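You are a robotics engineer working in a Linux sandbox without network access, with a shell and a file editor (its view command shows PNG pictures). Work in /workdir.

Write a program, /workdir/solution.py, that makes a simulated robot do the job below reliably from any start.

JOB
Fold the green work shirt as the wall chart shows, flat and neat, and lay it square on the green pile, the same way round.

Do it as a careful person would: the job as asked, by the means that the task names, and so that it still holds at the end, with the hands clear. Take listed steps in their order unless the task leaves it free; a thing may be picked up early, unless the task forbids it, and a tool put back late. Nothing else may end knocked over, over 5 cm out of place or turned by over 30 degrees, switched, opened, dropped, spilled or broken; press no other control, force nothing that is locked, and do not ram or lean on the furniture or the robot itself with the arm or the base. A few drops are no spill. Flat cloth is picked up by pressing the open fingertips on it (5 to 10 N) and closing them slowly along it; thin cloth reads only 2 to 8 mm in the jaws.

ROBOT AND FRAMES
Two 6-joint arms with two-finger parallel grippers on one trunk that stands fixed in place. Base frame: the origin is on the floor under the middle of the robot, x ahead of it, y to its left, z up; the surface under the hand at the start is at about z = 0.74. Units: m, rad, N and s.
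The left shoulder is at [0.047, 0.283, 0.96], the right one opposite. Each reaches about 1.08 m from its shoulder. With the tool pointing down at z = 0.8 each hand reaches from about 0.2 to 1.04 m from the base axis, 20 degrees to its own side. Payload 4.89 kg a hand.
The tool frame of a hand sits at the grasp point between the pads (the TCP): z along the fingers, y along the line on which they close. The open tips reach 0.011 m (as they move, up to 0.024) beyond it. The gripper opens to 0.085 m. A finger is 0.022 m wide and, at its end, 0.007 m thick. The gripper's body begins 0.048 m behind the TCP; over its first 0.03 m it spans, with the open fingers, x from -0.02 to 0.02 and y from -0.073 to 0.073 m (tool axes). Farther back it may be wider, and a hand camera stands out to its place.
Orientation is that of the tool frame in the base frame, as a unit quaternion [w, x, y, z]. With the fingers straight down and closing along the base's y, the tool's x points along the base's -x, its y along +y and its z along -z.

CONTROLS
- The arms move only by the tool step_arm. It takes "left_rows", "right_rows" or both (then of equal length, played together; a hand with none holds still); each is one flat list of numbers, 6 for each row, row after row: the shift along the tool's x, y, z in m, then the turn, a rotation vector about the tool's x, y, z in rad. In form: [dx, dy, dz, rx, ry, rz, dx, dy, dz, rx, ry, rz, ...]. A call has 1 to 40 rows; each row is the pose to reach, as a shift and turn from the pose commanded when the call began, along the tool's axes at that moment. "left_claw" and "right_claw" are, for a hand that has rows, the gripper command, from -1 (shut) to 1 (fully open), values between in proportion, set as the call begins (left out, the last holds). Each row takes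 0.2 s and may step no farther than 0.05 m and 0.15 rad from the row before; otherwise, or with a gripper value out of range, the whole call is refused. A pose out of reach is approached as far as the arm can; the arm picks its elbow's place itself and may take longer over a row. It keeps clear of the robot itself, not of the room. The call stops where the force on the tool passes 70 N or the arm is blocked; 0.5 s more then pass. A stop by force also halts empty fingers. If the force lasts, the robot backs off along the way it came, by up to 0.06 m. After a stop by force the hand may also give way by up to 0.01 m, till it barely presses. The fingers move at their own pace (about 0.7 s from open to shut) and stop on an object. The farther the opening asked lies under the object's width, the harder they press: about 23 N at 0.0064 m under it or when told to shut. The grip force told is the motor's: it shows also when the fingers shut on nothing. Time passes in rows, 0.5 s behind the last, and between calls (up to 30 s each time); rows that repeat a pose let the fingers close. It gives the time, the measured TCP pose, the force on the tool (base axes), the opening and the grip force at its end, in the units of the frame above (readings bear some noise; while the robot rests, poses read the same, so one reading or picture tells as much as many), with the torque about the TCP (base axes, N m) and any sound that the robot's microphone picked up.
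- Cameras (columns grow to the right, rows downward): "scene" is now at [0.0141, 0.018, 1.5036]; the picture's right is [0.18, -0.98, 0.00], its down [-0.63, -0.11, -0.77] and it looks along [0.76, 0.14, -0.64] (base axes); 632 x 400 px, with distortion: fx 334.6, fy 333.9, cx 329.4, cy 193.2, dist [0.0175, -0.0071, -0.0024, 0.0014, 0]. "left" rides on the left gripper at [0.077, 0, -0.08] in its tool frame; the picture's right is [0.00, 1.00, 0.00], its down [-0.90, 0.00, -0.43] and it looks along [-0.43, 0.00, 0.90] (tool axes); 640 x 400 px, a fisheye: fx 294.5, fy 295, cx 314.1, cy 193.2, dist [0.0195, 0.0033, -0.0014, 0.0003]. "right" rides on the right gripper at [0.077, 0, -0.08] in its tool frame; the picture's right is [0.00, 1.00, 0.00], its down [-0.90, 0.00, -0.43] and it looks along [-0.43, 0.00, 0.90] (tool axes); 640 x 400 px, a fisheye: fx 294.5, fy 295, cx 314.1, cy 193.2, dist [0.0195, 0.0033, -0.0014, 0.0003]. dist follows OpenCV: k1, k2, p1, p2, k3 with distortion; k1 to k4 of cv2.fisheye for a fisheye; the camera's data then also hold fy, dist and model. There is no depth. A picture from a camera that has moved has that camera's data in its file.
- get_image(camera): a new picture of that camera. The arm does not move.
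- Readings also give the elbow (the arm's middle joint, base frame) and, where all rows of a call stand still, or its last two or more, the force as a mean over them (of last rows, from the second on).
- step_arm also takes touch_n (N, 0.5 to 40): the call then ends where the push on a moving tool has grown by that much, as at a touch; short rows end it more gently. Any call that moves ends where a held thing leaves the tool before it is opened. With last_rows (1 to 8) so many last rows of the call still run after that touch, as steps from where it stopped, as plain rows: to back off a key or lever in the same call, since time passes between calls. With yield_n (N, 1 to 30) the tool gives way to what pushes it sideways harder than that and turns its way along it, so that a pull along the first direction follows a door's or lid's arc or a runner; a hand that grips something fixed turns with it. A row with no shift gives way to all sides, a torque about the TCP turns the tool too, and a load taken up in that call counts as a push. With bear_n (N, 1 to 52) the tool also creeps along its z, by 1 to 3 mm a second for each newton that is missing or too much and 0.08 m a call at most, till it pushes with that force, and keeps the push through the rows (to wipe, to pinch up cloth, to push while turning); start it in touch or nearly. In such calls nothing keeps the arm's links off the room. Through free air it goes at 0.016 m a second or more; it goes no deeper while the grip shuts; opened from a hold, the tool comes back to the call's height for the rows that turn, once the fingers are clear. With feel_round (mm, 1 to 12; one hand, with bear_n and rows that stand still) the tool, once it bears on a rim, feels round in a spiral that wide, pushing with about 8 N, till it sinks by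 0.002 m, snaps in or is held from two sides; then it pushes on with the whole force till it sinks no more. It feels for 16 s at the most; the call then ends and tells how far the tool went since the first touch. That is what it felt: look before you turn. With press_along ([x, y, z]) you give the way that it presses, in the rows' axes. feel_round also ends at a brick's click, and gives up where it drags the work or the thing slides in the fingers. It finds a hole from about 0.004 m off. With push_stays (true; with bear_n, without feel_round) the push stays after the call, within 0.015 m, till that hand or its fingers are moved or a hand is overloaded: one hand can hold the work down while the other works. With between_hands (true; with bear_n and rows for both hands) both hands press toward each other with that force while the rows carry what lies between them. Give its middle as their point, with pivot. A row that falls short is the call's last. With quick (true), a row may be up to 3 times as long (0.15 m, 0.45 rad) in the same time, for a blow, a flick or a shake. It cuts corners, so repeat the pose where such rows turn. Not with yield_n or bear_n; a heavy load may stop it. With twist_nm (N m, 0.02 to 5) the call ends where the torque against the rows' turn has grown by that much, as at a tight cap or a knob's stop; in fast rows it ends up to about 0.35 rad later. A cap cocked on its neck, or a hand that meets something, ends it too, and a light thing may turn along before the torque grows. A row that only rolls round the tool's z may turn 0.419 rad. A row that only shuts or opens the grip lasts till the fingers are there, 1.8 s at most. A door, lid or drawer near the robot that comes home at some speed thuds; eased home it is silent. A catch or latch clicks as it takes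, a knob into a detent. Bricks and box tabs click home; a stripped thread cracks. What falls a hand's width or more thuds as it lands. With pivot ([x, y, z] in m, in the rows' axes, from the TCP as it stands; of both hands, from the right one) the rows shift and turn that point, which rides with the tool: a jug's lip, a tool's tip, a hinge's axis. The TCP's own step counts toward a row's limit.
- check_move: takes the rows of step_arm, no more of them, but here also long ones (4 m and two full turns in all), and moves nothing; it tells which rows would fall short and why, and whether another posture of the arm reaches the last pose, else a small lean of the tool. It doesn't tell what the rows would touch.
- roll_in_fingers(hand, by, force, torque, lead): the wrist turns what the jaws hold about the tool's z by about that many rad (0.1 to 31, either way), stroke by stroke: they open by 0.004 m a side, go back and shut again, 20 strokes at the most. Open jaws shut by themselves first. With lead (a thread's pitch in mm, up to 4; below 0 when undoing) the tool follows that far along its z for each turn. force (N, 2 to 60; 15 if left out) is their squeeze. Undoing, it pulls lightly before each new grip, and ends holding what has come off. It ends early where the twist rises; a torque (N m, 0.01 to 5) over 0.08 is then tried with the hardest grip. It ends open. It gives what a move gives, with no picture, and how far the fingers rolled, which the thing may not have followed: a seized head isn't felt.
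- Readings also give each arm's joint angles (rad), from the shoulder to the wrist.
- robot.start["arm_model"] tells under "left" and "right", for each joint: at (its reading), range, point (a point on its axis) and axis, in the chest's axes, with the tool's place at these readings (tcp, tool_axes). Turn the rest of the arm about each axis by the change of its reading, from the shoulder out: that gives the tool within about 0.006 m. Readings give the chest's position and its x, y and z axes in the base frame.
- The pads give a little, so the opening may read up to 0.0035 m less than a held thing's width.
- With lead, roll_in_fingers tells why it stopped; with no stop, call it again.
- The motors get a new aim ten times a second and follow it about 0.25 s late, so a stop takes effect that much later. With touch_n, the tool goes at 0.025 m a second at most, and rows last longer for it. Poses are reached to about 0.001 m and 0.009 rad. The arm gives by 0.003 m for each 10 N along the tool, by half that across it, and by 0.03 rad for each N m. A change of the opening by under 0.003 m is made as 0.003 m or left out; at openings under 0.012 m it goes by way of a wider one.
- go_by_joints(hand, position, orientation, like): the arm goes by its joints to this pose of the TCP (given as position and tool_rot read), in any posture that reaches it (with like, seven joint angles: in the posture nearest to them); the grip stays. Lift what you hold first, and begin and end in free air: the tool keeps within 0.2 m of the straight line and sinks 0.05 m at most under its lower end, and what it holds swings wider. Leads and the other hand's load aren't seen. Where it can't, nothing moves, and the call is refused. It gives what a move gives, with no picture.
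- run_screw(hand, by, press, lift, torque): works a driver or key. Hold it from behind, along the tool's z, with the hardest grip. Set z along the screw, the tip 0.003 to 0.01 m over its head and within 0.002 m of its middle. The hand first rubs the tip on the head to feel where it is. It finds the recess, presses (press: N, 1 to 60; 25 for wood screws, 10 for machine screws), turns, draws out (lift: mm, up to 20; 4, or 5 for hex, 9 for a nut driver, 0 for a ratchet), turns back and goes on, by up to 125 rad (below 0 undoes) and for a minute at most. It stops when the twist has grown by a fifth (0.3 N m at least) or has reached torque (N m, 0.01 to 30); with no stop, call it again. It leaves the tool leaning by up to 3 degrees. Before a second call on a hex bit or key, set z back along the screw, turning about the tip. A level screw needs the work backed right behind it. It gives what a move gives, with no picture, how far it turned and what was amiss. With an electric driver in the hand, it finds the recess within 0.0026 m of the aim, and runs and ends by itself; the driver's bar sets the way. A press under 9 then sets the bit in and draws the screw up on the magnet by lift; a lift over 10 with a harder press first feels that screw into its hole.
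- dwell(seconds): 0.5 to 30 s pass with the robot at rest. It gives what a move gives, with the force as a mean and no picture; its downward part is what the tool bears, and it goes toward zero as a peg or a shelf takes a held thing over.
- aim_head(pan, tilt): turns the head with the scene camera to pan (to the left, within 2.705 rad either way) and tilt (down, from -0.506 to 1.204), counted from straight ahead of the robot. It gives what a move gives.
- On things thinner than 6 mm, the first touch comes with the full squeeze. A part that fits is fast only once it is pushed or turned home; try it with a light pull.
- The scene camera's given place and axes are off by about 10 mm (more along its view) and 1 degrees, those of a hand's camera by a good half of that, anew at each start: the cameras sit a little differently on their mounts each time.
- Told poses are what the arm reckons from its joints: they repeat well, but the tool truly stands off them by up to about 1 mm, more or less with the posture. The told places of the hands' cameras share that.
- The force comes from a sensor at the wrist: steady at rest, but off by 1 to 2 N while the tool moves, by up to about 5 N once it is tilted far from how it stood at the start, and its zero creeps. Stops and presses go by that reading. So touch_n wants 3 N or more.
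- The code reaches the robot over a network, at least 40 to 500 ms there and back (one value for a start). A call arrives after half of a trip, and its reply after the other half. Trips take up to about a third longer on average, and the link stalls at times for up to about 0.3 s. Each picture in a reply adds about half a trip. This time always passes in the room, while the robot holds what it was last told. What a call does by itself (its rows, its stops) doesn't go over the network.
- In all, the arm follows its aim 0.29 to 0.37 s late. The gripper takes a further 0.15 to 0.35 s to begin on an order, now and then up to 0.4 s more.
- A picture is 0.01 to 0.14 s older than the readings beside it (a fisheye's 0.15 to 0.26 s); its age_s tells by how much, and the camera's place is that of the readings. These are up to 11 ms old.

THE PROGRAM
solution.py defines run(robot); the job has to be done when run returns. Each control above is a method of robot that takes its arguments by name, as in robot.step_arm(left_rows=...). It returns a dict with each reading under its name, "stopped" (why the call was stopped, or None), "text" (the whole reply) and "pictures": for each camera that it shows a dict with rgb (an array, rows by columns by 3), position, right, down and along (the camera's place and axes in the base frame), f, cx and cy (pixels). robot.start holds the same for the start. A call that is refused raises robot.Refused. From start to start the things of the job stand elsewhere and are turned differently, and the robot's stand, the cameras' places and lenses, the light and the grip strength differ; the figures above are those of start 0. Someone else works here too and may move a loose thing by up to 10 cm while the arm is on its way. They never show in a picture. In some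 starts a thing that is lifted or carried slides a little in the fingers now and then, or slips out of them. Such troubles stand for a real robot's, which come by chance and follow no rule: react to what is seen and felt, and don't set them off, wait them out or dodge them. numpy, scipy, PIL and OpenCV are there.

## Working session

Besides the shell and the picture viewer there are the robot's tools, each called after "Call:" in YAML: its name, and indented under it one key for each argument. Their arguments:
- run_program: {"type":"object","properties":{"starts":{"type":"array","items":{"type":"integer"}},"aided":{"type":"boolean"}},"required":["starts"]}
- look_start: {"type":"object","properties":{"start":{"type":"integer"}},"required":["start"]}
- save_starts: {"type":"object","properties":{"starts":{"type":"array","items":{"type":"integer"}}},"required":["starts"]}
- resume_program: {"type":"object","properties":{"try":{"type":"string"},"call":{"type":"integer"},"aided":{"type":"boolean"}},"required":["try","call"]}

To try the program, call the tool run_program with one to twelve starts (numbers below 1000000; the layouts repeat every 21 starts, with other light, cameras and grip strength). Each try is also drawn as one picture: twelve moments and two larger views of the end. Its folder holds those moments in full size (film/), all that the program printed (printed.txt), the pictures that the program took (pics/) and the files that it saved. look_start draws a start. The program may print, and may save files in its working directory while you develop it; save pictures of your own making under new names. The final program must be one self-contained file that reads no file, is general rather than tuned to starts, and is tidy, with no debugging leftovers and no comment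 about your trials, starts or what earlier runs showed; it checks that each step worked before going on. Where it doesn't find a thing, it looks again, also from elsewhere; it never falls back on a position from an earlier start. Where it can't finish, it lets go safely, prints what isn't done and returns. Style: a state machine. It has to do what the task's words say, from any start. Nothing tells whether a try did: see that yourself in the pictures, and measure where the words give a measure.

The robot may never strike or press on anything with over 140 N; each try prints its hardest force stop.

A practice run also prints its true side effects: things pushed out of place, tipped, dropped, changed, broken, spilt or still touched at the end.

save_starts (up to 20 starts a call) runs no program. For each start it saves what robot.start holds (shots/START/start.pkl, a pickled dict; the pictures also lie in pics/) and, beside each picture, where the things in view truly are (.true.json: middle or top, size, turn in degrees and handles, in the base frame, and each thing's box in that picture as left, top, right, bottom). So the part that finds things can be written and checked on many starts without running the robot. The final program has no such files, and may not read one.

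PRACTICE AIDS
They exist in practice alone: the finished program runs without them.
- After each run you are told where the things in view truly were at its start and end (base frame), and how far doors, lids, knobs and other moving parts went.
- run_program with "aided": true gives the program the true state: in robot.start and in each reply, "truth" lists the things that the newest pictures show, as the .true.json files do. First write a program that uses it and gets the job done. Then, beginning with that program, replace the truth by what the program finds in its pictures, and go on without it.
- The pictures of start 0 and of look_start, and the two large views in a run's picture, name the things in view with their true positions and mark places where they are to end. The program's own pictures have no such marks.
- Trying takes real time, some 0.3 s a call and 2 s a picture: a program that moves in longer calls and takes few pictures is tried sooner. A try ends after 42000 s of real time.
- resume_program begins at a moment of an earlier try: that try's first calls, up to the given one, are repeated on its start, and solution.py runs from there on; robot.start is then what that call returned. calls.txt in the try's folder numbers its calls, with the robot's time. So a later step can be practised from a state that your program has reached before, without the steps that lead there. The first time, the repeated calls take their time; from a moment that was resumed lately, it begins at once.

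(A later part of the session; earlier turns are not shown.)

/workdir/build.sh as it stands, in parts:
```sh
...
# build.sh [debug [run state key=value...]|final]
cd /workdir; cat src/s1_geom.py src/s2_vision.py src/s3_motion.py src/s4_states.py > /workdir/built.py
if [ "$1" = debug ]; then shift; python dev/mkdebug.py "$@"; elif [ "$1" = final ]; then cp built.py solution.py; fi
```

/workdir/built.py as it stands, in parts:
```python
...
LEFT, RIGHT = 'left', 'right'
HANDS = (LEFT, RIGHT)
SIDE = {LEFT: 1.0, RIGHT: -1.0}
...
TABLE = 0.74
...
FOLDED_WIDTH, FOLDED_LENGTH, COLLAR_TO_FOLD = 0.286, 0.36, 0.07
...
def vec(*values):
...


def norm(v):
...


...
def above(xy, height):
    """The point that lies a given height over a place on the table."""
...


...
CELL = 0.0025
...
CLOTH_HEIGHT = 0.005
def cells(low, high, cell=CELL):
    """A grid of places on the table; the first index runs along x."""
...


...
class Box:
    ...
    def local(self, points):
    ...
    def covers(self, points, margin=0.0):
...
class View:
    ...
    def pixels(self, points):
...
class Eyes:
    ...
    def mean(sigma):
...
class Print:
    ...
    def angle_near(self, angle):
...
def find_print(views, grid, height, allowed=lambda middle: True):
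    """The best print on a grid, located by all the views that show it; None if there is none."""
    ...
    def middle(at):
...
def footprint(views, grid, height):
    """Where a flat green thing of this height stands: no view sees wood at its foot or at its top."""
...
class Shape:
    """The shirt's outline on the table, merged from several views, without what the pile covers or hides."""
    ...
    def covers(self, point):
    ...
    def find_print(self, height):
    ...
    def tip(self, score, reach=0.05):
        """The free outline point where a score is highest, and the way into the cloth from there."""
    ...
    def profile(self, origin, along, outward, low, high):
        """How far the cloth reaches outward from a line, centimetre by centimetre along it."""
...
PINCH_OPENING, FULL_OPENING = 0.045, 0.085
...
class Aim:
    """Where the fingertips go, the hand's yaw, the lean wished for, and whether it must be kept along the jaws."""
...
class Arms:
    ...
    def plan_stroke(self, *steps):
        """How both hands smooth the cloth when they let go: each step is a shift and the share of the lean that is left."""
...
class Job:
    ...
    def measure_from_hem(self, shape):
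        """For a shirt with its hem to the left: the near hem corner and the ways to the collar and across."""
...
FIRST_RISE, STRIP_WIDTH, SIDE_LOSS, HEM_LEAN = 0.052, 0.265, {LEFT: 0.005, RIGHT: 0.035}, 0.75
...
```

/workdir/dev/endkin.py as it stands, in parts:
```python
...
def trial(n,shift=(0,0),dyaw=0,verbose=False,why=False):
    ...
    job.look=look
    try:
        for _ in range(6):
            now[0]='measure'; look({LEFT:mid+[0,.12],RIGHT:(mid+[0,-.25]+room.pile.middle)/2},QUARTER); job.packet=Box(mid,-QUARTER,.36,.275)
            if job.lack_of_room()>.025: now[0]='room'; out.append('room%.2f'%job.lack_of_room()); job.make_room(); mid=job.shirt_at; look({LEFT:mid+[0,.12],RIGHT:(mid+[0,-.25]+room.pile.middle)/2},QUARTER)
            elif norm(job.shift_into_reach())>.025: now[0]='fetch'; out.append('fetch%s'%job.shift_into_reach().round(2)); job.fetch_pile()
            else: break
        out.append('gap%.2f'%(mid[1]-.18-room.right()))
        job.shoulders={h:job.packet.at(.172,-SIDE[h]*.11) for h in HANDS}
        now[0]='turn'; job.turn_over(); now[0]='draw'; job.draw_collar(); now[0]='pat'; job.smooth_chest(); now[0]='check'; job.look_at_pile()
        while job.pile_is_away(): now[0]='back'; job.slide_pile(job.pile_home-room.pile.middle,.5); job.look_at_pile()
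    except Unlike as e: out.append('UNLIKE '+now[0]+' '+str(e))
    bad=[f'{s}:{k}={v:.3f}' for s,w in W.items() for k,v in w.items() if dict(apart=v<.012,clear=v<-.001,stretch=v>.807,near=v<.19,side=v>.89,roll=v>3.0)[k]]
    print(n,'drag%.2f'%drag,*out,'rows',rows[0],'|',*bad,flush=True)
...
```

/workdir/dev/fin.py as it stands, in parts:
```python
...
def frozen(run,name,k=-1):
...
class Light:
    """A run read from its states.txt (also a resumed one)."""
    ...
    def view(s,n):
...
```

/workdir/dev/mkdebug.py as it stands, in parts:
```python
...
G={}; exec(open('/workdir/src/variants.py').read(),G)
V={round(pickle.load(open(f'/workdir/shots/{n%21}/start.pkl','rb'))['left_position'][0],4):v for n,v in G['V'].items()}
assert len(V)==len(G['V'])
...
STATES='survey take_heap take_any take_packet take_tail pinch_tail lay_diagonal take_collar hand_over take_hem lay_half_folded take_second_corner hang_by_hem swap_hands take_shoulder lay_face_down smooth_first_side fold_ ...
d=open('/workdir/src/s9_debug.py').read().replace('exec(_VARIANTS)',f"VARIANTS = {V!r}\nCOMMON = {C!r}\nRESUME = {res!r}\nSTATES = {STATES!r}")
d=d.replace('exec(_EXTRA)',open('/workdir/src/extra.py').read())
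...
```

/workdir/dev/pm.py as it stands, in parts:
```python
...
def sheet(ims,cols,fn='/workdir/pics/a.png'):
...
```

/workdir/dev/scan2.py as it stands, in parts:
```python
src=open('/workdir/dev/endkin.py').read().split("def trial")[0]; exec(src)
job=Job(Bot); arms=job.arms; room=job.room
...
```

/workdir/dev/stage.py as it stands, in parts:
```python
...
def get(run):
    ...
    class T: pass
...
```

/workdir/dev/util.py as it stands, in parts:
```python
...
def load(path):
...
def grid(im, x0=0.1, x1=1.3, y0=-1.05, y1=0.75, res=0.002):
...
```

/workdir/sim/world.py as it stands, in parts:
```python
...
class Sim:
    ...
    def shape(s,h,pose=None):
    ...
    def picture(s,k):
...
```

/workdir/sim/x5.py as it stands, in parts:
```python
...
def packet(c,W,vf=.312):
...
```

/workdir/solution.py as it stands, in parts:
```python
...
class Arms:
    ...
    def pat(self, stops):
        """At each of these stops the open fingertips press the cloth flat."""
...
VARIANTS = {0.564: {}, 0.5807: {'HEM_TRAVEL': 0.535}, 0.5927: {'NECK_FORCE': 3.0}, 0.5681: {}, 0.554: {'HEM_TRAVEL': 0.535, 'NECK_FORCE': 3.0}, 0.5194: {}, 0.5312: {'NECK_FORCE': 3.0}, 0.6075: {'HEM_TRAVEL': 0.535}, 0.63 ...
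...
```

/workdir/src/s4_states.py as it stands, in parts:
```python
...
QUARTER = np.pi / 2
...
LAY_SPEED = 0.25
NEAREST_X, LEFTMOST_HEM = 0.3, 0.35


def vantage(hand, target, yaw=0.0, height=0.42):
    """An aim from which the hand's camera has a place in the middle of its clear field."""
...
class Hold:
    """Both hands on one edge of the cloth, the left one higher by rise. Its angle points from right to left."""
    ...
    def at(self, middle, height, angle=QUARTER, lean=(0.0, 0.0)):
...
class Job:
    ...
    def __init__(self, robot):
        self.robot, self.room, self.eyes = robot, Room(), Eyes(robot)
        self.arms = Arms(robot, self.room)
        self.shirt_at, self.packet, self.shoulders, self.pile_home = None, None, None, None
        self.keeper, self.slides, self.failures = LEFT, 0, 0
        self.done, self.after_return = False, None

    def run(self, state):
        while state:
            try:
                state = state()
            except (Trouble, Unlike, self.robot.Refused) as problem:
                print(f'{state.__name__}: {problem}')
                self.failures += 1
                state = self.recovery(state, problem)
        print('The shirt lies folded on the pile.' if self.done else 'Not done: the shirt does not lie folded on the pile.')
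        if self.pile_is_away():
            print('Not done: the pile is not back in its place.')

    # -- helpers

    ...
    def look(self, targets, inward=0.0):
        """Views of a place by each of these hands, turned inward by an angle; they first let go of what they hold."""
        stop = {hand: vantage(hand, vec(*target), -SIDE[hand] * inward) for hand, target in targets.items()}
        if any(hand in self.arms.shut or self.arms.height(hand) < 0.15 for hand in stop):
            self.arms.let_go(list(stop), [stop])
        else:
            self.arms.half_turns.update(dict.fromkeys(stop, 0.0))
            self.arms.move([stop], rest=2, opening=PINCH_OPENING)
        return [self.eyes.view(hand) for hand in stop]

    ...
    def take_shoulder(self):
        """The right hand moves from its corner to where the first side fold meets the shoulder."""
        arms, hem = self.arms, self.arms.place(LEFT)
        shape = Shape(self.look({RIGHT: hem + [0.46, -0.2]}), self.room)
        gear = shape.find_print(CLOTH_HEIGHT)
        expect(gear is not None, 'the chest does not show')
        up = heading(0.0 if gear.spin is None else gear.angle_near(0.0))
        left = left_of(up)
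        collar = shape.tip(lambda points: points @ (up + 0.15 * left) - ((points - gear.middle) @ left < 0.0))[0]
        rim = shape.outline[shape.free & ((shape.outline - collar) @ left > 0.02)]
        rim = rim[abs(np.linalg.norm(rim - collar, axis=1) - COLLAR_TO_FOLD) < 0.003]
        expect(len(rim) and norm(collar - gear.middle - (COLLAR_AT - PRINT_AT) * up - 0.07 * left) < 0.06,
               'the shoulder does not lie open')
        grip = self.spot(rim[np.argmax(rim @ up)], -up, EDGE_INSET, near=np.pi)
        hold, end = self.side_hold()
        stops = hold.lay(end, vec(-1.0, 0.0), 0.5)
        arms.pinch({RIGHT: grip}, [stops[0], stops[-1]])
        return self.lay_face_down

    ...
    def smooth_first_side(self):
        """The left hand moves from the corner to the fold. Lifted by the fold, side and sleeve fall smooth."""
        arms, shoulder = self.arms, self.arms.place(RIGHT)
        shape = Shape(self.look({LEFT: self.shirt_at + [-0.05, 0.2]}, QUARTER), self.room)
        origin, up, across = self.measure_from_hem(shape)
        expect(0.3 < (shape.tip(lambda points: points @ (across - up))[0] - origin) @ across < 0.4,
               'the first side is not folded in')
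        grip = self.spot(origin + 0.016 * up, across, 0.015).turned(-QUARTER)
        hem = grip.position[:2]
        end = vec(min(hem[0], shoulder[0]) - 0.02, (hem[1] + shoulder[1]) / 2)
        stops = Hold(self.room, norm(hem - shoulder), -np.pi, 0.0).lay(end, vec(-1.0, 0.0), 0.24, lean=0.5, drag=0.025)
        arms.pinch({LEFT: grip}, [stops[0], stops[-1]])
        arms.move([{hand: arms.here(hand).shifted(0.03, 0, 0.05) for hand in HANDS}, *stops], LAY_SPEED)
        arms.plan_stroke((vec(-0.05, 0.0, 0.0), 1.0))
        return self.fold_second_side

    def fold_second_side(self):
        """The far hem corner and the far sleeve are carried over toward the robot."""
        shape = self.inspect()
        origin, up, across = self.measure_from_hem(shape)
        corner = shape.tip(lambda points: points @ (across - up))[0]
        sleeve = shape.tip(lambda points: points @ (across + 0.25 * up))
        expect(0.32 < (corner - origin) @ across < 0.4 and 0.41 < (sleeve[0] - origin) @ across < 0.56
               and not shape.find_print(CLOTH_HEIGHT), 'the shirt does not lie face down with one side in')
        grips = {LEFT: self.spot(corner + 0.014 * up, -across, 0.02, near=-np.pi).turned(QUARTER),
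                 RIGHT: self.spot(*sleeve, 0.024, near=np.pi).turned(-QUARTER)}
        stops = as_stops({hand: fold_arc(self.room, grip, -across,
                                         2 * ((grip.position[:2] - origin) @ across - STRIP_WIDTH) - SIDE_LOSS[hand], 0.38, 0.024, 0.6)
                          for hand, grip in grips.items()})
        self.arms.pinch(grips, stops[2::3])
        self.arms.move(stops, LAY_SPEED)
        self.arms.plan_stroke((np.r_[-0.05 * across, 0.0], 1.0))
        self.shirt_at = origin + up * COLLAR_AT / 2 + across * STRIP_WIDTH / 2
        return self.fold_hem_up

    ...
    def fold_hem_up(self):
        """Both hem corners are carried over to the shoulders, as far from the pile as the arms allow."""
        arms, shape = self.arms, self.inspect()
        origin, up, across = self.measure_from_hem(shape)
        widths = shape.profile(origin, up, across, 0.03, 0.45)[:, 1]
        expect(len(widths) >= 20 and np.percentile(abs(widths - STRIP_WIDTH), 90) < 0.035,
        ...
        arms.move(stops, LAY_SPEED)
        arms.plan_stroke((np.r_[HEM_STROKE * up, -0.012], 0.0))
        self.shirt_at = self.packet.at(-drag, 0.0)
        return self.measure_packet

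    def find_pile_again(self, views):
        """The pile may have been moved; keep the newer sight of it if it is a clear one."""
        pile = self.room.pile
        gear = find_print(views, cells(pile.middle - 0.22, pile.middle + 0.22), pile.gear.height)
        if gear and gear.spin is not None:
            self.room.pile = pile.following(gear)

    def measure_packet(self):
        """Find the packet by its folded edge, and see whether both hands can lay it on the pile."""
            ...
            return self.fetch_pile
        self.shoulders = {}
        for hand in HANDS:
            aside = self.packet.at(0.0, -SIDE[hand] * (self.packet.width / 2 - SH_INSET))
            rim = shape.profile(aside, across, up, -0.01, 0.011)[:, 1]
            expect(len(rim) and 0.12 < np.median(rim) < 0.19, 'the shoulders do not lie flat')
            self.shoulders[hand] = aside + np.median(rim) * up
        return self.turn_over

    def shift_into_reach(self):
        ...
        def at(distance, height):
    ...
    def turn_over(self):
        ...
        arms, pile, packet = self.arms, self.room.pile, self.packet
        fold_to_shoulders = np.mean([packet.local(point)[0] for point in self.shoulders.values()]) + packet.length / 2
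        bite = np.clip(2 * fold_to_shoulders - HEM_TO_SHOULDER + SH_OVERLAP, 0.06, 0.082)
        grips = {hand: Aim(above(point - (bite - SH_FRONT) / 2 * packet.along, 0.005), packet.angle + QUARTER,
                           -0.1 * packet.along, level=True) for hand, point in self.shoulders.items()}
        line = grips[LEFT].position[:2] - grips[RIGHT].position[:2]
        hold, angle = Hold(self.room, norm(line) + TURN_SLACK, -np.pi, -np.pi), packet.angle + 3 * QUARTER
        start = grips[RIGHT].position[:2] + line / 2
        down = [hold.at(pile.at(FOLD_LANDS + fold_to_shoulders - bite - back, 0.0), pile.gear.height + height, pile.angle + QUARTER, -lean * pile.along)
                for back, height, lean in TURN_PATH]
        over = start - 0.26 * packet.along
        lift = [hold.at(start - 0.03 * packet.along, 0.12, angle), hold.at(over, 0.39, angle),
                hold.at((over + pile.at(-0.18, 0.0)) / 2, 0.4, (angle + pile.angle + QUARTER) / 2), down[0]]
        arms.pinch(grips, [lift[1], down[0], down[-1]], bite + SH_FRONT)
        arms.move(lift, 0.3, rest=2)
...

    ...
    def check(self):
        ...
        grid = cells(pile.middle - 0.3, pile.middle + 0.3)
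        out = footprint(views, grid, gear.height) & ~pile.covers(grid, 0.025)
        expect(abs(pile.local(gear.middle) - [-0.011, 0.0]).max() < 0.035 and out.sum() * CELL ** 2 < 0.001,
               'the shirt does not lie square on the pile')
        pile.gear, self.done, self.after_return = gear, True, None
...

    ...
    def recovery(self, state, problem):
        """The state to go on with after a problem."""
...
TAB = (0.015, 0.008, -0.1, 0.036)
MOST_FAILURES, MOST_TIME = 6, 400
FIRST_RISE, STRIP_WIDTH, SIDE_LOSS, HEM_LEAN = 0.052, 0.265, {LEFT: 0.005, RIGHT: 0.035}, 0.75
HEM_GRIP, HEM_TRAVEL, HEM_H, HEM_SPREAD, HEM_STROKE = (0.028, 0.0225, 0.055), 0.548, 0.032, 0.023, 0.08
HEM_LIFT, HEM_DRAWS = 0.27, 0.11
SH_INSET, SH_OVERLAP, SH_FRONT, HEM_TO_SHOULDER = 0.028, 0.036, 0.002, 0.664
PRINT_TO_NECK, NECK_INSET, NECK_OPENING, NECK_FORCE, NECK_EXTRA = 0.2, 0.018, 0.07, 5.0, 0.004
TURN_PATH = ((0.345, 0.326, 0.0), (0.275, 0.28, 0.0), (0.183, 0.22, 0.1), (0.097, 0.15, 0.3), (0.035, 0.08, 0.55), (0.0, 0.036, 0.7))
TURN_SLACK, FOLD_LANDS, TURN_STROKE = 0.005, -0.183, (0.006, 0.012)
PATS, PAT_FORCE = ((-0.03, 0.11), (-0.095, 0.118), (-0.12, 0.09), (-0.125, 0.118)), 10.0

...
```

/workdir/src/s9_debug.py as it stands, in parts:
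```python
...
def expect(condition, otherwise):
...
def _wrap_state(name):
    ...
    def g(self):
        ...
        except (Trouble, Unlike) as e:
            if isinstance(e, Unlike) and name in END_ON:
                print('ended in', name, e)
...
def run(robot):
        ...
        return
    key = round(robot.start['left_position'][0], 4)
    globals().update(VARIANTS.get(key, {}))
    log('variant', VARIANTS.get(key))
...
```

```bash
cd /workdir/dev && cat > ck.py <<'E'
"""ck.py prefix: what the checks measure in real runs"""
from fin import *
def views(run,state,k=0,count=2):
    if not frozen(run,state,0): return None
    R=Light(run,state,k); ns=[n for n in sorted(R.F) if n>R.n and R.state.get(n)==state and 'scene' not in R.F[n]][:count]
    return (R,[R.view(n) for n in ns],ns) if ns else None
if __name__=='__main__':
  for pre in sys.argv[1:]:
    for d in sorted(glob.glob(f'/workdir/runs/{pre}*')):
        run=d.split('/')[-1]; out=[]
        def tryit(f):
            try: f()
            except Unlike as e: out.append('UNLIKE '+str(e))
        def a():
            g=views(run,'smooth_first_side',0,1)
            if not g: return
            R,V,_=g; s=Shape(V,R.room); o,up,ac=R.job.measure_from_hem(s)
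            out.append('first %.3f'%((s.tip(lambda p:p@(ac-up))[0]-o)@ac))
        def b():
            g=views(run,'fold_second_side')
            if not g: return
            R,V,_=g; s=Shape(V,R.room); o,up,ac=R.job.measure_from_hem(s)
            c=s.tip(lambda p:p@(ac-up))[0]; sl=s.tip(lambda p:p@(ac+.25*up))[0]; pr=s.find_print(CLOTH_HEIGHT)
            out.append('| corner %.3f sleeve %.3f at %.3f print %s'%((c-o)@ac,(sl-o)@ac,(sl-o)@up,pr and pr.middle.round(2)))
        def c():
            g=views(run,'fold_hem_up')
            if not g: return
            R,V,_=g; s=Shape(V,R.room); o,up,ac=R.job.measure_from_hem(s); w=s.profile(o,up,ac,.03,.45)[:,1]
            out.append('| n %d w %s dev90 %.3f'%(len(w),np.percentile(w,[0,50,100]).round(3),np.percentile(abs(w-STRIP_WIDTH),90)))
        def e():
            g=views(run,'check')
            if not g: return
            R,V,ns=g; pile=R.room.pile; grid=cells(pile.middle-.3,pile.middle+.3); gear=find_print(V,grid,pile.gear.height+.02)
            if not gear: out.append('| no gear'); return
            fp=footprint(V,grid,gear.height)
            out.append('| gear %s (pile %s) h %.3f spin %s out %s top %.3f'%(pile.local(gear.middle).round(3),pile.local(pile.gear.middle).round(3),gear.height-pile.gear.height,None if gear.spin is None else round(np.degrees(gear.angle_near(pile.angle)-pile.angle),1),[int((fp&~pile.covers(grid,m)).sum()*CELL**2*1e6) for m in(.015,.025,.035)],R.T[ns[0]]['top_z']-.779))
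        for f in(a,b,c,e): tryit(f)
        print(run,*out,flush=True)
E
(python ck.py 017 > /tmp/c0.txt 2>&1 & python ck.py 018 > /tmp/c1.txt 2>&1; wait); cat /tmp/c0.txt /tmp/c1.txt
```

```text
017_start21 first 0.322 | corner 0.336 sleeve 0.507 at 0.507 print None | n 42 w [0.252 0.265 0.275] dev90 0.010
017_start22 first 0.314 | corner 0.323 sleeve 0.498 at 0.510 print None | n 42 w [0.256 0.269 0.273] dev90 0.007 | gear [-0.043  0.006] (pile [-0.027  0.   ]) h 0.030 spin 5.8 out [5318, 2462, 1637] top 0.034
017_start23 first 0.296 | corner 0.326 sleeve 0.492 at 0.505 print None | n 42 w [0.25  0.27  0.275] dev90 0.010 | gear [-0.04   0.017] (pile [-0.027  0.   ]) h 0.030 spin 5.6 out [7868, 4493, 1762] top 0.045
017_start26 first 0.312 | corner 0.319 sleeve 0.499 at 0.506 print None | n 42 w [0.258 0.268 0.273] dev90 0.005
017_start28 first 0.322 | corner 0.340 sleeve 0.495 at 0.509 print [ 0.51 -0.23] | n 42 w [0.251 0.272 0.285] dev90 0.017
017_start30 first 0.385 | corner 0.383 sleeve 0.511 at 0.523 print None | n 42 w [0.244 0.251 0.263] dev90 0.020 | gear [-0.04   0.009] (pile [-0.027 -0.   ]) h 0.020 spin -3.6 out [3175, 1412, 231] top 0.057
017_start31 first 0.295 | corner 0.327 sleeve 0.499 at 0.514 print None | n 42 w [0.26  0.274 0.284] dev90 0.017
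017_start32 first 0.289 | corner 0.324 sleeve 0.495 at 0.509 print None | n 42 w [0.254 0.266 0.271] dev90 0.006 | gear [-0.021 -0.006] (pile [-0.027 -0.   ]) h 0.040 spin 5.4 out [0, 0, 0] top 0.068
017_start34 first 0.322 | corner 0.342 sleeve 0.501 at 0.515 print [ 0.49 -0.33] | n 42 w [0.263 0.269 0.277] dev90 0.009 | gear [-0.041 -0.016] (pile [-0.027 -0.   ]) h 0.032 spin 6.1 out [5150, 3787, 3400] top 0.041
017_start35 first 0.323 | corner 0.329 sleeve 0.497 at 0.509 print [0.7  0.23] | n 42 w [0.257 0.267 0.273] dev90 0.007 | gear [-0.044  0.009] (pile [-0.027 -0.   ]) h 0.028 spin 4.1 out [0, 0, 0] top 0.039
017_start36
017_start39 first 0.317 | corner 0.339 sleeve 0.503 at 0.507 print None | n 42 w [0.262 0.268 0.276] dev90 0.010
018_start45
018_start46 first 0.325 | corner 0.357 sleeve 0.503 at 0.516 print None | n 42 w [0.257 0.265 0.275] dev90 0.009 | gear [-0.052 -0.001] (pile [-0.027 -0.   ]) h 0.036 spin 2.6 out [0, 0, 0] top 0.035
018_start48 first 0.335 | corner 0.349 sleeve 0.498 at 0.527 print None | n 42 w [0.261 0.269 0.278] dev90 0.010 | gear [-0.046 -0.002] (pile [-0.027 -0.   ]) h 0.030 spin 4.8 out [0, 0, 0] top 0.036
018_start49 first 0.344 | corner 0.350 sleeve 0.482 at 0.531 print None | n 42 w [0.255 0.265 0.278] dev90 0.010 | gear [-0.053  0.013] (pile [-0.027  0.   ]) h 0.026 spin 5.6 out [1618, 1018, 762] top 0.034
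018_start50
018_start51
018_start54 first 0.313 | corner 0.339 sleeve 0.485 at 0.517 print None | n 42 w [0.246 0.264 0.273] dev90 0.011 | gear [-0.046  0.006] (pile [-0.027  0.   ]) h 0.030 spin 5.6 out [0, 0, 0] top 0.033
018_start57
018_start58 first 0.328 | corner 0.348 sleeve 0.485 at 0.522 print None | n 42 w [0.251 0.259 0.271] dev90 0.011 | gear [-0.043  0.009] (pile [-0.027  0.   ]) h 0.034 spin -0.7 out [0, 0, 0] top 0.033
018_start59 first 0.337 | corner 0.354 sleeve 0.492 at 0.523 print None | n 42 w [0.251 0.261 0.272] dev90 0.011 | gear [-0.055  0.005] (pile [-0.027  0.   ]) h 0.036 spin 1.1 out [125, 106, 106] top 0.038
018_start61 first 0.343 | corner 0.363 sleeve 0.481 at 0.514 print None | n 42 w [0.258 0.27  0.276] dev90 0.010 | gear [-0.045 -0.011] (pile [-0.027  0.   ]) h 0.030 spin 4.6 out [0, 0, 0] top 0.038
018_start62 first 0.337 | corner 0.348 sleeve 0.515 at 0.510 print [ 0.49 -0.38] | n 42 w [0.247 0.263 0.282] dev90 0.015 | gear [-0.05  -0.003] (pile [-0.027  0.   ]) h 0.030 spin 2.1 out [0, 0, 0] top 0.038
```

```bash
cd /workdir/dev && cat > ck2.py <<'E'
from ck import *
ims=[]
for run in sys.argv[1].split(','):
    R,V,ns=views(run,'check'); pile=R.room.pile; grid=cells(pile.middle-.3,pile.middle+.3); gear=find_print(V,grid,pile.gear.height+.02)
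    out=footprint(V,grid,gear.height)&~pile.covers(grid,.025)
    for v in V:
        u,w=v.pixels(np.dstack([grid,np.full(grid.shape[:2],TABLE+.004,'f4')])); im=cv2.remap(v.picture['rgb'],u,w,cv2.INTER_LINEAR)[...,::-1].copy()
        im[out]=(im[out]*.5+[0,0,127]).astype('u1'); e=pile.covers(grid,.002)&~pile.covers(grid,-.001); im[e]=(0,255,255)
        im=cv2.resize(im[::-1,::-1],(384,384)); cv2.putText(im,run,(4,14),0,.5,(0,255,255),1); ims.append(im)
sheet(ims,4)
E
python ck2.py 017_start22,018_start49,017_start23,017_start34,017_start30,017_start32 && echo ok
```

```text
ok
```

View /workdir/pics/a.png

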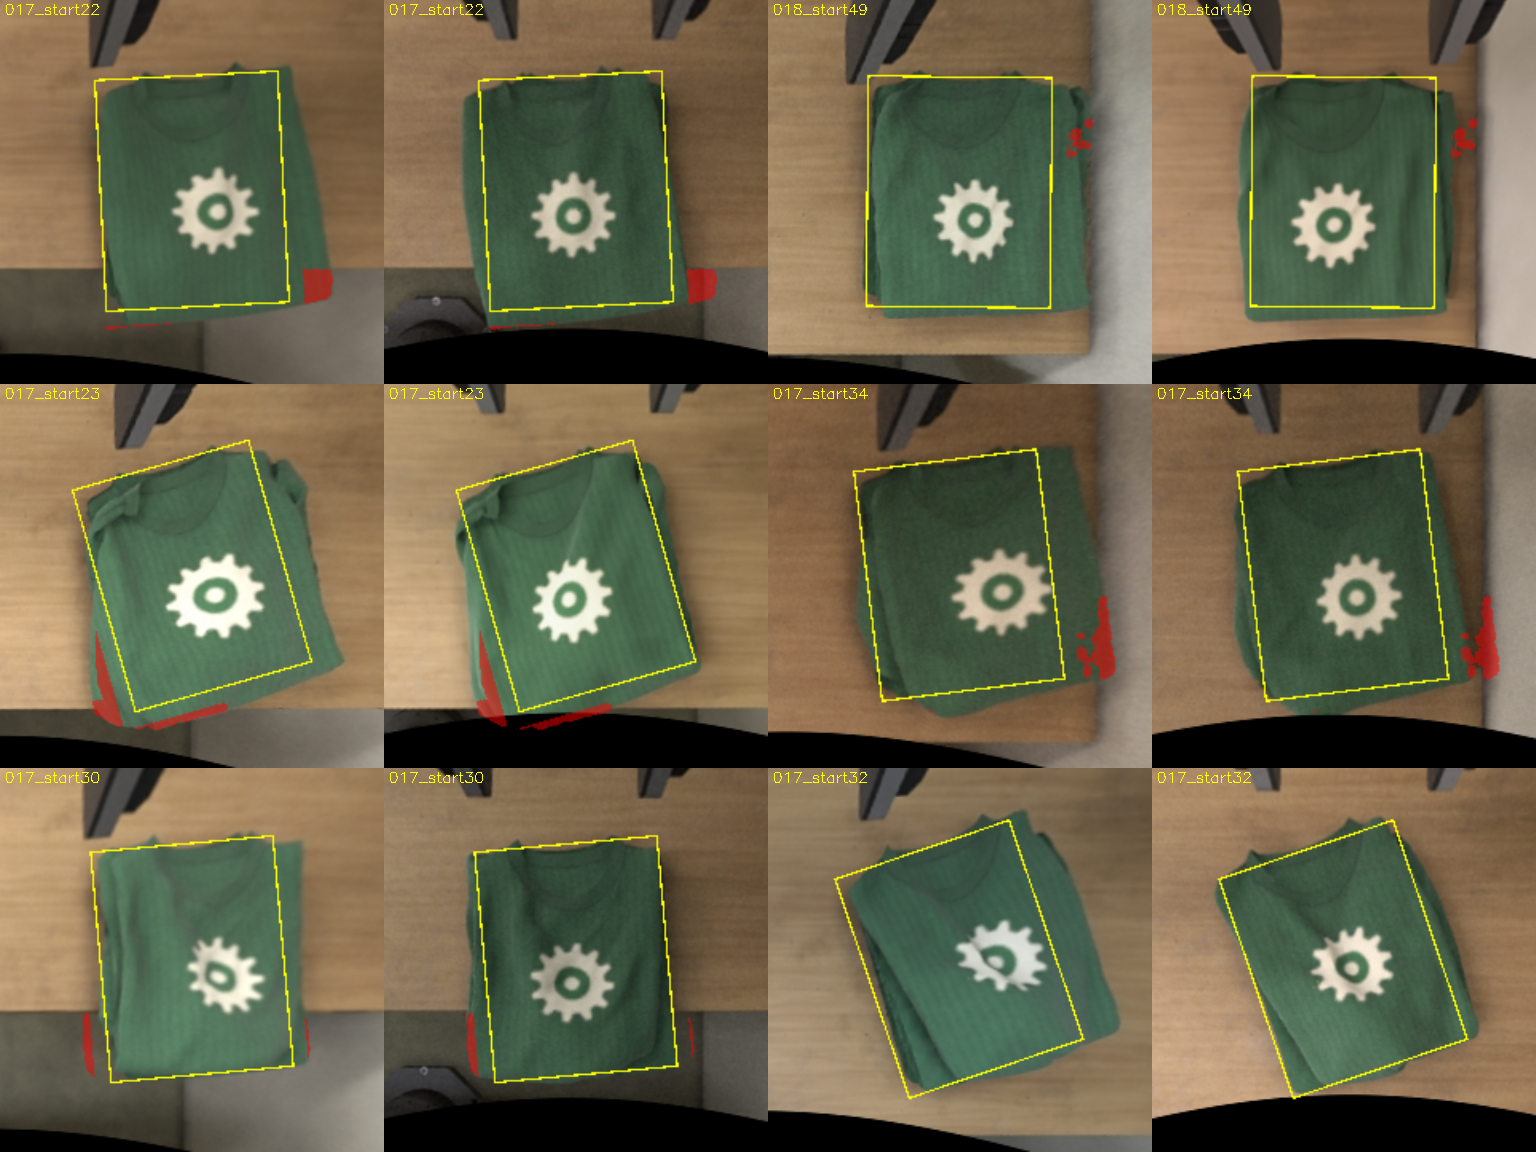

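```bash
cd /workdir && mkdir -p dev/src_018 && cp src/*.py dev/src_018/ && python - <<'E'
def edit(p,*pairs):
    s=open(p).read()
    for a,b in pairs:
        assert s.count(a)==1,(p,a,s.count(a))
        s=s.replace(a,b)
    open(p,'w').write(s)
edit('src/s4_states.py',
("""        self.keeper, self.slides, self.failures = LEFT, 0, 0
        self.done, self.after_return = False, None
""","""        self.keeper, self.slides, self.failures = LEFT, 0, 0
        self.done, self.after_return, self.has_looked, self.viewpoint = False, None, False, 0
"""),
("""        while state:
            try:
                state = state()
            except (Trouble, Unlike, self.robot.Refused) as problem:
                print(f'{state.__name__}: {problem}')
                self.failures += 1
                state = self.recovery(state, problem)
""","""        while state:
            self.has_looked = False
            try:
                state, self.viewpoint = state(), 0
            except (Trouble, Unlike, self.robot.Refused) as problem:
                print(f'{state.__name__}: {problem}')
                if isinstance(problem, Unlike) and self.has_looked and self.viewpoint + 1 < len(VIEWPOINTS):
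                    self.viewpoint += 1
                else:
                    self.failures, self.viewpoint = self.failures + 1, 0
                    state = self.recovery(state, problem)
"""),
("""        stop = {hand: vantage(hand, vec(*target), -SIDE[hand] * inward) for hand, target in targets.items()}
""","""        self.has_looked, (shift, height) = True, VIEWPOINTS[self.viewpoint]
        stop = {hand: vantage(hand, vec(*target) + shift, -SIDE[hand] * inward, height) for hand, target in targets.items()}
"""),
("""NEAREST_X, LEFTMOST_HEM = 0.3, 0.35
""","""NEAREST_X, LEFTMOST_HEM = 0.3, 0.35
VIEWPOINTS = (((0.0, 0.0), 0.42), ((-0.05, 0.04), 0.48), ((0.06, -0.03), 0.45))
"""),
("""        expect(0.3 < (shape.tip(lambda points: points @ (across - up))[0] - origin) @ across < 0.4,""",
 """        expect(0.275 < (shape.tip(lambda points: points @ (across - up))[0] - origin) @ across < 0.41,"""),
("""        expect(0.32 < (corner - origin) @ across < 0.4 and 0.41 < (sleeve[0] - origin) @ across < 0.56
               and not shape.find_print(CLOTH_HEIGHT), 'the shirt does not lie face down with one side in')
""","""        gear = shape.find_print(CLOTH_HEIGHT)
        expect(0.305 < (corner - origin) @ across < 0.41 and 0.41 < (sleeve[0] - origin) @ across < 0.56
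               and (gear is None or gear.spin is None), 'the shirt does not lie face down with one side in')
"""),
("""        arms.plan_stroke((np.r_[HEM_STROKE * up, -0.012], 0.0))
""","""        arms.plan_stroke(*((np.r_[ahead * up, -down], share) for ahead, down, share in HEM_STROKE))
"""),
("""        self.shoulders = {}
        for hand in HANDS:
            aside = self.packet.at(0.0, -SIDE[hand] * (self.packet.width / 2 - SH_INSET))
            rim = shape.profile(aside, across, up, -0.01, 0.011)[:, 1]
            expect(len(rim) and 0.12 < np.median(rim) < 0.19, 'the shoulders do not lie flat')
            self.shoulders[hand] = aside + np.median(rim) * up
        return self.turn_over
""","""        rims = [shape.profile(self.packet.at(-FOLDED_LENGTH / 2, sign * (self.packet.width / 2 - SH_INSET)),
                              across, up, -0.01, 0.011)[:, 1] for sign in (-1, 1)]
        expect(all(len(rim) and 0.31 < np.median(rim) < 0.38 for rim in rims), 'the shoulders do not lie flat')
        self.fold_to_shoulders = np.mean([np.median(rim) for rim in rims])
        return self.turn_over
"""),
("self.shirt_at, self.packet, self.shoulders, self.pile_home = None","self.shirt_at, self.packet, self.fold_to_shoulders, self.pile_home = None"),
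("""        fold_to_shoulders = np.mean([packet.local(point)[0] for point in self.shoulders.values()]) + packet.length / 2
        bite = np.clip(2 * fold_to_shoulders - HEM_TO_SHOULDER + SH_OVERLAP, 0.06, 0.082)
        grips = {hand: Aim(above(point - (bite - SH_FRONT) / 2 * packet.along, 0.005), packet.angle + QUARTER,
                           -0.1 * packet.along, level=True) for hand, point in self.shoulders.items()}
        line = grips[LEFT].position[:2] - grips[RIGHT].position[:2]
        hold, angle = Hold(self.room, norm(line) + TURN_SLACK, -np.pi, -np.pi), packet.angle + 3 * QUARTER
        start = grips[RIGHT].position[:2] + line / 2
        down = [hold.at(pile.at(FOLD_LANDS + fold_to_shoulders - bite - back, 0.0), pile.gear.height + height, pile.angle + QUARTER, -lean * pile.along)
                for back, height, lean in TURN_PATH]
""","""        bite = np.clip(2 * self.fold_to_shoulders - HEM_TO_SHOULDER + SH_OVERLAP, 0.06, 0.09)
        opening, hanging = min(bite + 0.002, FULL_OPENING), self.fold_to_shoulders - bite
        start, half = packet.at(hanging + opening / 2 - packet.length / 2, 0.0), packet.width / 2 - SH_INSET
        grips = {hand: Aim(above(start - SIDE[hand] * half * packet.across, 0.005), packet.angle + QUARTER,
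                           -0.1 * packet.along, level=True) for hand in HANDS}
        hold, angle = Hold(self.room, 2 * half + TURN_SLACK, -np.pi, -np.pi), packet.angle + 3 * QUARTER
        down = [hold.at(pile.at(FOLD_LANDS + hanging - back, 0.0), pile.gear.height + height,
                        pile.angle + QUARTER - TURN_SKEW, -lean * pile.along) for back, height, lean in TURN_PATH]
"""),
("down[-1]], bite + SH_FRONT)","down[-1]], opening)"),
("""        out = footprint(views, grid, gear.height) & ~pile.covers(grid, 0.025)
        expect(abs(pile.local(gear.middle) - [-0.011, 0.0]).max() < 0.035 and out.sum() * CELL ** 2 < 0.001,
""","""        on_table = (grid[..., 0] > self.room.front + 0.025) & (grid[..., 1] > self.room.wall + 0.025)
        out = footprint(views, grid, gear.height) & on_table & ~pile.covers(grid, 0.025)
        expect(abs(pile.local(gear.middle) - pile.local(pile.gear.middle)).max() < 0.04 and out.sum() * CELL ** 2 < 0.0015,
"""),
("MOST_FAILURES, MOST_TIME = 6, 400","MOST_FAILURES, MOST_TIME = 6, 600"),
("(0.028, 0.0225, 0.055), 0.548, 0.032, 0.023, 0.08","(0.028, 0.0225, 0.055), 0.52, 0.032, 0.023, ((0.045, 0.011, 0.3), (0.07, 0.003, 0.0))"),
("SH_INSET, SH_OVERLAP, SH_FRONT, HEM_TO_SHOULDER = 0.028, 0.036, 0.002, 0.664","SH_INSET, SH_OVERLAP, HEM_TO_SHOULDER, TURN_SKEW = 0.028, 0.04, 0.664, 0.04"),
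)
edit('src/s9_debug.py',
("""    key = round(robot.start['left_position'][0], 4)
""","""    at = next((t['centre'][:2] for t in robot.start.get('truth') or [] if t['name'] == 'green work shirt'), [9, 9])
    key = next((k for k in VARIANTS if norm(vec(*k) - at) < 0.004), None)
"""),
("if isinstance(e, Unlike) and name in END_ON:","if isinstance(e, Unlike) and name in END_ON and self.viewpoint == 2:"))
E
ls shots/3 shots/3/pics; python - <<'E'
import json,glob
for n in (4,6,12,0,21,42):
    for f in sorted(glob.glob(f'/workdir/shots/{n}/pics/*true.json'))[:1]:
        d=json.load(open(f)); d=d if isinstance(d,list) else d.get('things',d)
        print(n,[t for t in d if t['name']=='green work shirt'][0].get('centre'))
E
```

```text
shots/3:
pics
start.pkl

shots/3/pics:
000_left.json
000_left.png
000_left.true.json
000_right.json
000_right.png
000_right.true.json
000_scene.json
000_scene.png
000_scene.true.json
4 [0.615, 0.085, 0.781]
6 [0.642, -0.005, 0.781]
12 [0.631, -0.244, 0.781]
0 [0.707, 0.034, 0.781]
21 [0.707, 0.034, 0.781]
42 [0.707, 0.034, 0.781]
```

```bash
cd /workdir && python - <<'E'
def edit(p,*pairs):
    s=open(p).read()
    for a,b in pairs:
        assert s.count(a)==1,(p,a,s.count(a))
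        s=s.replace(a,b)
    open(p,'w').write(s)
edit('dev/mkdebug.py',
("""V={round(pickle.load(open(f'/workdir/shots/{n%21}/start.pkl','rb'))['left_position'][0],4):v for n,v in G['V'].items()}""",
"""import json,glob
def heap(n):
    for f in sorted(glob.glob(f'/workdir/shots/{n%21}/pics/*true.json')):
        d=json.load(open(f)); d=d if isinstance(d,list) else d.get('things',d)
        for t in d:
            if t['name']=='green work shirt': return tuple(t['centre'][:2])
V={heap(n):v for n,v in G['V'].items()}"""))
edit('dev/endkin.py',("job.shoulders={h:job.packet.at(.172,-SIDE[h]*.11) for h in HANDS}","job.fold_to_shoulders=.353"))
edit('src/s4_states.py',
("""        pile = self.room.pile
        self.arms.pat([{hand: Aim(above(pile.at(along, aside * SIDE[hand]), pile.gear.height + 0.017),
                                  pile.angle - SIDE[hand] * QUARTER, level=True) for hand in HANDS} for along, aside in PATS])
""","""        pile = self.room.pile
        self.arms.pat([{RIGHT: Aim(above(pile.at(along, 0.0), pile.gear.height + 0.02), pile.angle, level=True)}
                       for along in MIDDLE_PATS])
        self.arms.pat([{hand: Aim(above(pile.at(along, aside * SIDE[hand]), pile.gear.height + 0.017),
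                                  pile.angle - SIDE[hand] * QUARTER, level=True) for hand in HANDS} for along, aside in PATS])
"""),
("PATS, PAT_FORCE =","MIDDLE_PATS = (-0.03, -0.085, -0.13)\nPATS, PAT_FORCE ="))
E
cat > src/variants.py <<'E'
COMMON=dict(LAX=('width','one side in','first side','on top','on the pile','shoulders do'),END_ON=('check','measure_packet','fold_hem_up','fold_second_side','smooth_first_side'),STOP_AT=300,UNTIL=('take_any','take_tail'),BEGIN=None,SCAN=True,CLOSE=(),FORCE=None,SEE=())
B=dict(FOLD_LANDS=-0.197)
C=dict(HEM_TRAVEL=0.507)
V={66:{},71:B,72:C,78:{**B,**C},63:{},64:B,65:C,68:{**B,**C}}
E
./build.sh debug; python - <<'E'
import re
s=open('/workdir/solution.py').read(); print(re.search(r'VARIANTS = .*',s)[0])
E
cd dev; python endkin.py "[2,17,4,9,13,0,15]"; cd ../sim; ./four.sh "1" "14" "over={'MOST_FAILURES':0}" film=0 2>&1 | grep -v stretch | tail -30
```

```text
starts [66, 71, 72, 78, 63, 64, 65, 68]
VARIANTS = {(0.698, -0.039): {}, (0.468, 0.032): {'FOLD_LANDS': -0.197}, (0.812, -0.308): {'HEM_TRAVEL': 0.507}, (0.67, -0.039): {'FOLD_LANDS': -0.197, 'HEM_TRAVEL': 0.507}, (0.707, 0.034): {}, (0.713, -0.326): {'FOLD_LANDS': -0.197}, (0.659, -0.344): {'HEM_TRAVEL': 0.507}, (0.572, 0.045): {'FOLD_LANDS': -0.197, 'HEM_TRAVEL': 0.507}}
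2 drag0.31 fetch[-0.05  0.22] gap0.04 rows 272 | turn:clear=-0.018 pat:clear=-0.019 check:clear=-0.014
17 drag0.11 gap0.10 rows 185 | turn:clear=-0.008 pat:clear=-0.007
4 drag0.14 gap0.05 rows 178 | hem:stretch=0.807
9 drag0.31 fetch[-0.25  0.24] fetch[-0.23 -0.01] gap0.05 rows 364 | turn:clear=-0.002
13 drag0.11 gap0.10 rows 183 | turn:clear=-0.003
0 drag0.28 room0.05 fetch[0.02 0.22] gap0.05 rows 286 | hem:clear=-0.013 fetch:clear=-0.006
15 drag0.20 room0.10 fetch[0.01 0.21] gap0.05 rows 296 |
  81.7 smooth_first_side -190..238(380) -190..238(380) -190..238(369) -142..360(493) -119..238(352) len 621 top 49
  94.5 fold_second_side -190..238(356) -190..238(380) -190..238(362) -142..360(496) -119..238(353) len 622 top 54
 109.8 fold_hem_up -190..119(259) -190..119(261) -190..119(245) -142..143(255) -119..143(244) len 620 top 44
       UNLIKE the shoulders do not lie flat
 161.1 turn_over -214..119(228) -214..119(254) -190..119(247) -142..119(258) -142..143(269) len 318 top 63
 214.7 check BAD up=1 size 233x271 fill 0.91 edges(n,f,r,l) [-56. -60.  -2. -13.] yaw -1.7 collar -21 bump 45 t=215 rub 0.001 home [-0.227  0.275]
The shirt lies folded on the pile.
1 return_pile BAD up=1 size 234x271 fill 0.91 edges(n,f,r,l) [-53. -60.  -2. -13.] yaw -1.7 collar -19 bump 45 t=252 rub 0.001 home [0.001 0.008] wall 34 []
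  75.3 smooth_first_side -166..238(404) -166..238(402) -142..238(379) -142..333(428) -119..238(323) len 633 top 78
       UNLIKE the first side is not folded in
  87.9 fold_second_side -166..238(390) -142..238(378) -119..238(355) -119..333(433) -119..238(331) len 622 top 75
 103.2 fold_hem_up -166..71(238) -166..95(247) -142..119(241) -119..119(228) -119..166(222) len 623 top 80
       UNLIKE the shoulders do not lie flat
 124.6 turn_over -166..71(170) -190..119(236) -142..119(249) -119..143(248) -119..190(252) len 311 top 94
 178.5 check BAD up=0 size 216x265 fill 0.87 edges(n,f,r,l) [ -44. -101.  -20.    1.] yaw 12.6 collar 8 bump 65 t=178 rub 0.0 home [0. 0.]
The shirt lies folded on the pile.
14 return_pile BAD up=0 size 216x265 fill 0.87 edges(n,f,r,l) [ -44. -101.  -20.    1.] yaw 12.6 collar 8 bump 65 t=184 rub 0.0 home [0. 0.] wall 27 ['ARMS COLLIDE @137.0']
```

Call:
run_program:
  starts: [66,71,72,78,63,64,65,68]
  aided: true

```text
start 66: the program ran to its end; ended at 289 s after 138 calls; force stops 0; side effects: none; picture: runs/019_start66/film.png
truly, at the start (base frame, m): green work shirt middle [0.698, -0.038, 0.781], its own corners (two of the hem, then the upper outer ends) [[0.567, 0.018, 0.742], [0.7, -0.02, 0.741], [0.605, -0.107, 0.743], [0.637, 0.047, 0.741]], the middle of its top edge [0.837, -0.061, 0.749], 13% lying open; folded green shirt middle [0.585, -0.415, 0.769], turned -100.0 degrees; folded green shirt middle [0.601, -0.414, 0.749], turned -102.0 degrees; red clamp middle [0.55, 0.405, 0.749], turned -90.0 degrees; brass bushing middle [0.43, 0.405, 0.75], turned -90.0 degrees; nylon wheel middle [0.61, 0.475, 0.75], turned -90.0 degrees; black pulley middle [0.485, 0.475, 0.749], turned -90.0 degrees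; bracket middle [0.37, 0.475, 0.749], turned -90.0 degrees; blue box inner wall middle [0.495, 0.552, 0.741], turned to -0.0 degrees (shut 90.0, open 0.0)
truly, at the end (base frame, m): green work shirt middle [0.553, -0.398, 0.79], its own corners (two of the hem, then the upper outer ends) [[0.718, -0.368, 0.783], [0.665, -0.488, 0.789], [0.598, -0.383, 0.785], [0.57, -0.441, 0.792]], the middle of its top edge [0.739, -0.42, 0.781], 29% lying open; folded green shirt middle [0.586, -0.402, 0.769], turned -99.0 degrees; folded green shirt middle [0.602, -0.407, 0.749], turned -100.0 degrees
truly, parts that move: blue box inner wall turns from 90 (shut) to 0 (open) degrees: -0 at the start, -0 to -0 on the way, -0 at the end; blue box right front ear turns from 90 (shut) to 0 (open) degrees: -0 at the start, -0 to -0 on the way, -0 at the end; blue box wall top turns from 90 (shut) to 0 (open) degrees: -0 at the start, -0 to -0 on the way, -0 at the end; blue box front wall turns from 90 (shut) to 0 (open) degrees: -0 at the start, -0 to -0 on the way, -0 at the end; blue box left front ear turns from 90 (shut) to 0 (open) degrees: -0 at the start, -0 to -0 on the way, -0 at the end; blue box left side turns from 90 (shut) to 0 (open) degrees: 0 at the start, 0 to 0 on the way, 0 at the end; blue box right side turns from 90 (shut) to 0 (open) degrees: 0 at the start, 0 to 0 on the way, 0 at the end
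The shirt lies folded on the pile.

start 71: the simulator could not run this start; take another

start 72: the simulator could not run this start; take another

start 78: the program ran to its end; ended at 293 s after 138 calls; force stops 0; side effects: none; picture: runs/019_start78/film.png
truly, at the start (base frame, m): green work shirt middle [0.67, -0.039, 0.781], its own corners (two of the hem, then the upper outer ends) [[0.533, 0.003, 0.742], [0.67, -0.02, 0.741], [0.585, -0.117, 0.743], [0.599, 0.039, 0.741]], the middle of its top edge [0.81, -0.046, 0.749], 13% lying open; red clamp middle [0.55, 0.405, 0.749], turned -90.0 degrees; nylon wheel middle [0.61, 0.475, 0.75], turned -90.0 degrees; folded green shirt middle [0.667, -0.446, 0.769], turned -94.0 degrees; folded green shirt middle [0.684, -0.448, 0.749], turned -96.0 degrees; black pulley middle [0.485, 0.475, 0.749], turned -90.0 degrees; brass bushing middle [0.43, 0.405, 0.75], turned -90.0 degrees; blue box right front ear middle [0.611, 0.606, 0.741], turned to -0.0 degrees (shut 90.0, open 0.0); blue box inner wall middle [0.495, 0.552, 0.741], turned to -0.0 degrees (shut 90.0, open 0.0); blue box wall top middle [0.495, 0.579, 0.741], turned to -0.0 degrees (shut 90.0, open 0.0)
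truly, at the end (base frame, m): green work shirt middle [0.638, -0.424, 0.79], its own corners (two of the hem, then the upper outer ends) [[0.787, -0.393, 0.784], [0.763, -0.495, 0.79], [0.691, -0.383, 0.787], [0.676, -0.47, 0.798]], the middle of its top edge [0.827, -0.425, 0.781], 29% lying open; folded green shirt middle [0.674, -0.43, 0.769], turned -92.0 degrees; folded green shirt middle [0.691, -0.427, 0.749], turned -94.0 degrees
truly, parts that move: blue box right front ear turns from 90 (shut) to 0 (open) degrees: -0 at the start, -0 to -0 on the way, -0 at the end; blue box inner wall turns from 90 (shut) to 0 (open) degrees: -0 at the start, -0 to -0 on the way, -0 at the end; blue box wall top turns from 90 (shut) to 0 (open) degrees: -0 at the start, -0 to -0 on the way, -0 at the end; blue box front wall turns from 90 (shut) to 0 (open) degrees: -0 at the start, -0 to -0 on the way, -0 at the end; blue box left front ear turns from 90 (shut) to 0 (open) degrees: -0 at the start, -0 to -0 on the way, -0 at the end; blue box left side turns from 90 (shut) to 0 (open) degrees: 0 at the start, 0 to 0 on the way, 0 at the end; blue box right side turns from 90 (shut) to 0 (open) degrees: 0 at the start, 0 to 0 on the way, 0 at the end
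The shirt lies folded on the pile.

start 63: the program ran to its end; ended at 255 s after 147 calls; force stops 0; side effects: none; picture: runs/019_start63/film.png
truly, at the start (base frame, m): green work shirt middle [0.707, 0.034, 0.781], its own corners (two of the hem, then the upper outer ends) [[0.564, 0.043, 0.742], [0.702, 0.052, 0.741], [0.642, -0.062, 0.743], [0.62, 0.093, 0.741]], the middle of its top edge [0.844, 0.06, 0.749], 13% lying open; folded green shirt middle [0.68, -0.424, 0.769], turned -95.0 degrees; folded green shirt middle [0.697, -0.427, 0.749], turned -98.0 degrees; brass bushing middle [0.48, 0.455, 0.75], turned -90.0 degrees; red clamp middle [0.6, 0.455, 0.749], turned -90.0 degrees; black pulley middle [0.535, 0.525, 0.749], turned -90.0 degrees; bracket middle [0.42, 0.525, 0.749], turned -90.0 degrees
truly, at the end (base frame, m): green work shirt middle [0.657, -0.405, 0.791], its own corners (two of the hem, then the upper outer ends) [[0.817, -0.367, 0.781], [0.793, -0.483, 0.789], [0.685, -0.369, 0.784], [0.663, -0.405, 0.789]], the middle of its top edge [0.841, -0.401, 0.781], 28% lying open; folded green shirt middle [0.688, -0.413, 0.769], turned -91.0 degrees; folded green shirt middle [0.708, -0.412, 0.749], turned -94.0 degrees
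truly, parts that move: blue box inner wall turns from 90 (shut) to 0 (open) degrees: -0 at the start, -0 to -0 on the way, -0 at the end; blue box wall top turns from 90 (shut) to 0 (open) degrees: -0 at the start, -0 to -0 on the way, -0 at the end; blue box front wall turns from 90 (shut) to 0 (open) degrees: -0 at the start, -0 to -0 on the way, -0 at the end; blue box left front ear turns from 90 (shut) to 0 (open) degrees: -0 at the start, -0 to -0 on the way, -0 at the end; blue box right front ear turns from 90 (shut) to 0 (open) degrees: -0 at the start, -0 to -0 on the way, -0 at the end; blue box left side turns from 90 (shut) to 0 (open) degrees: 0 at the start, 0 to 0 on the way, 0 at the end; blue box right side turns from 90 (shut) to 0 (open) degrees: 0 at the start, 0 to 0 on the way, 0 at the end
The shirt lies folded on the pile.

start 64: the simulator could not run this start; take another

start 65: the simulator could not run this start; take another

start 68: the simulator could not run this start; take another
```

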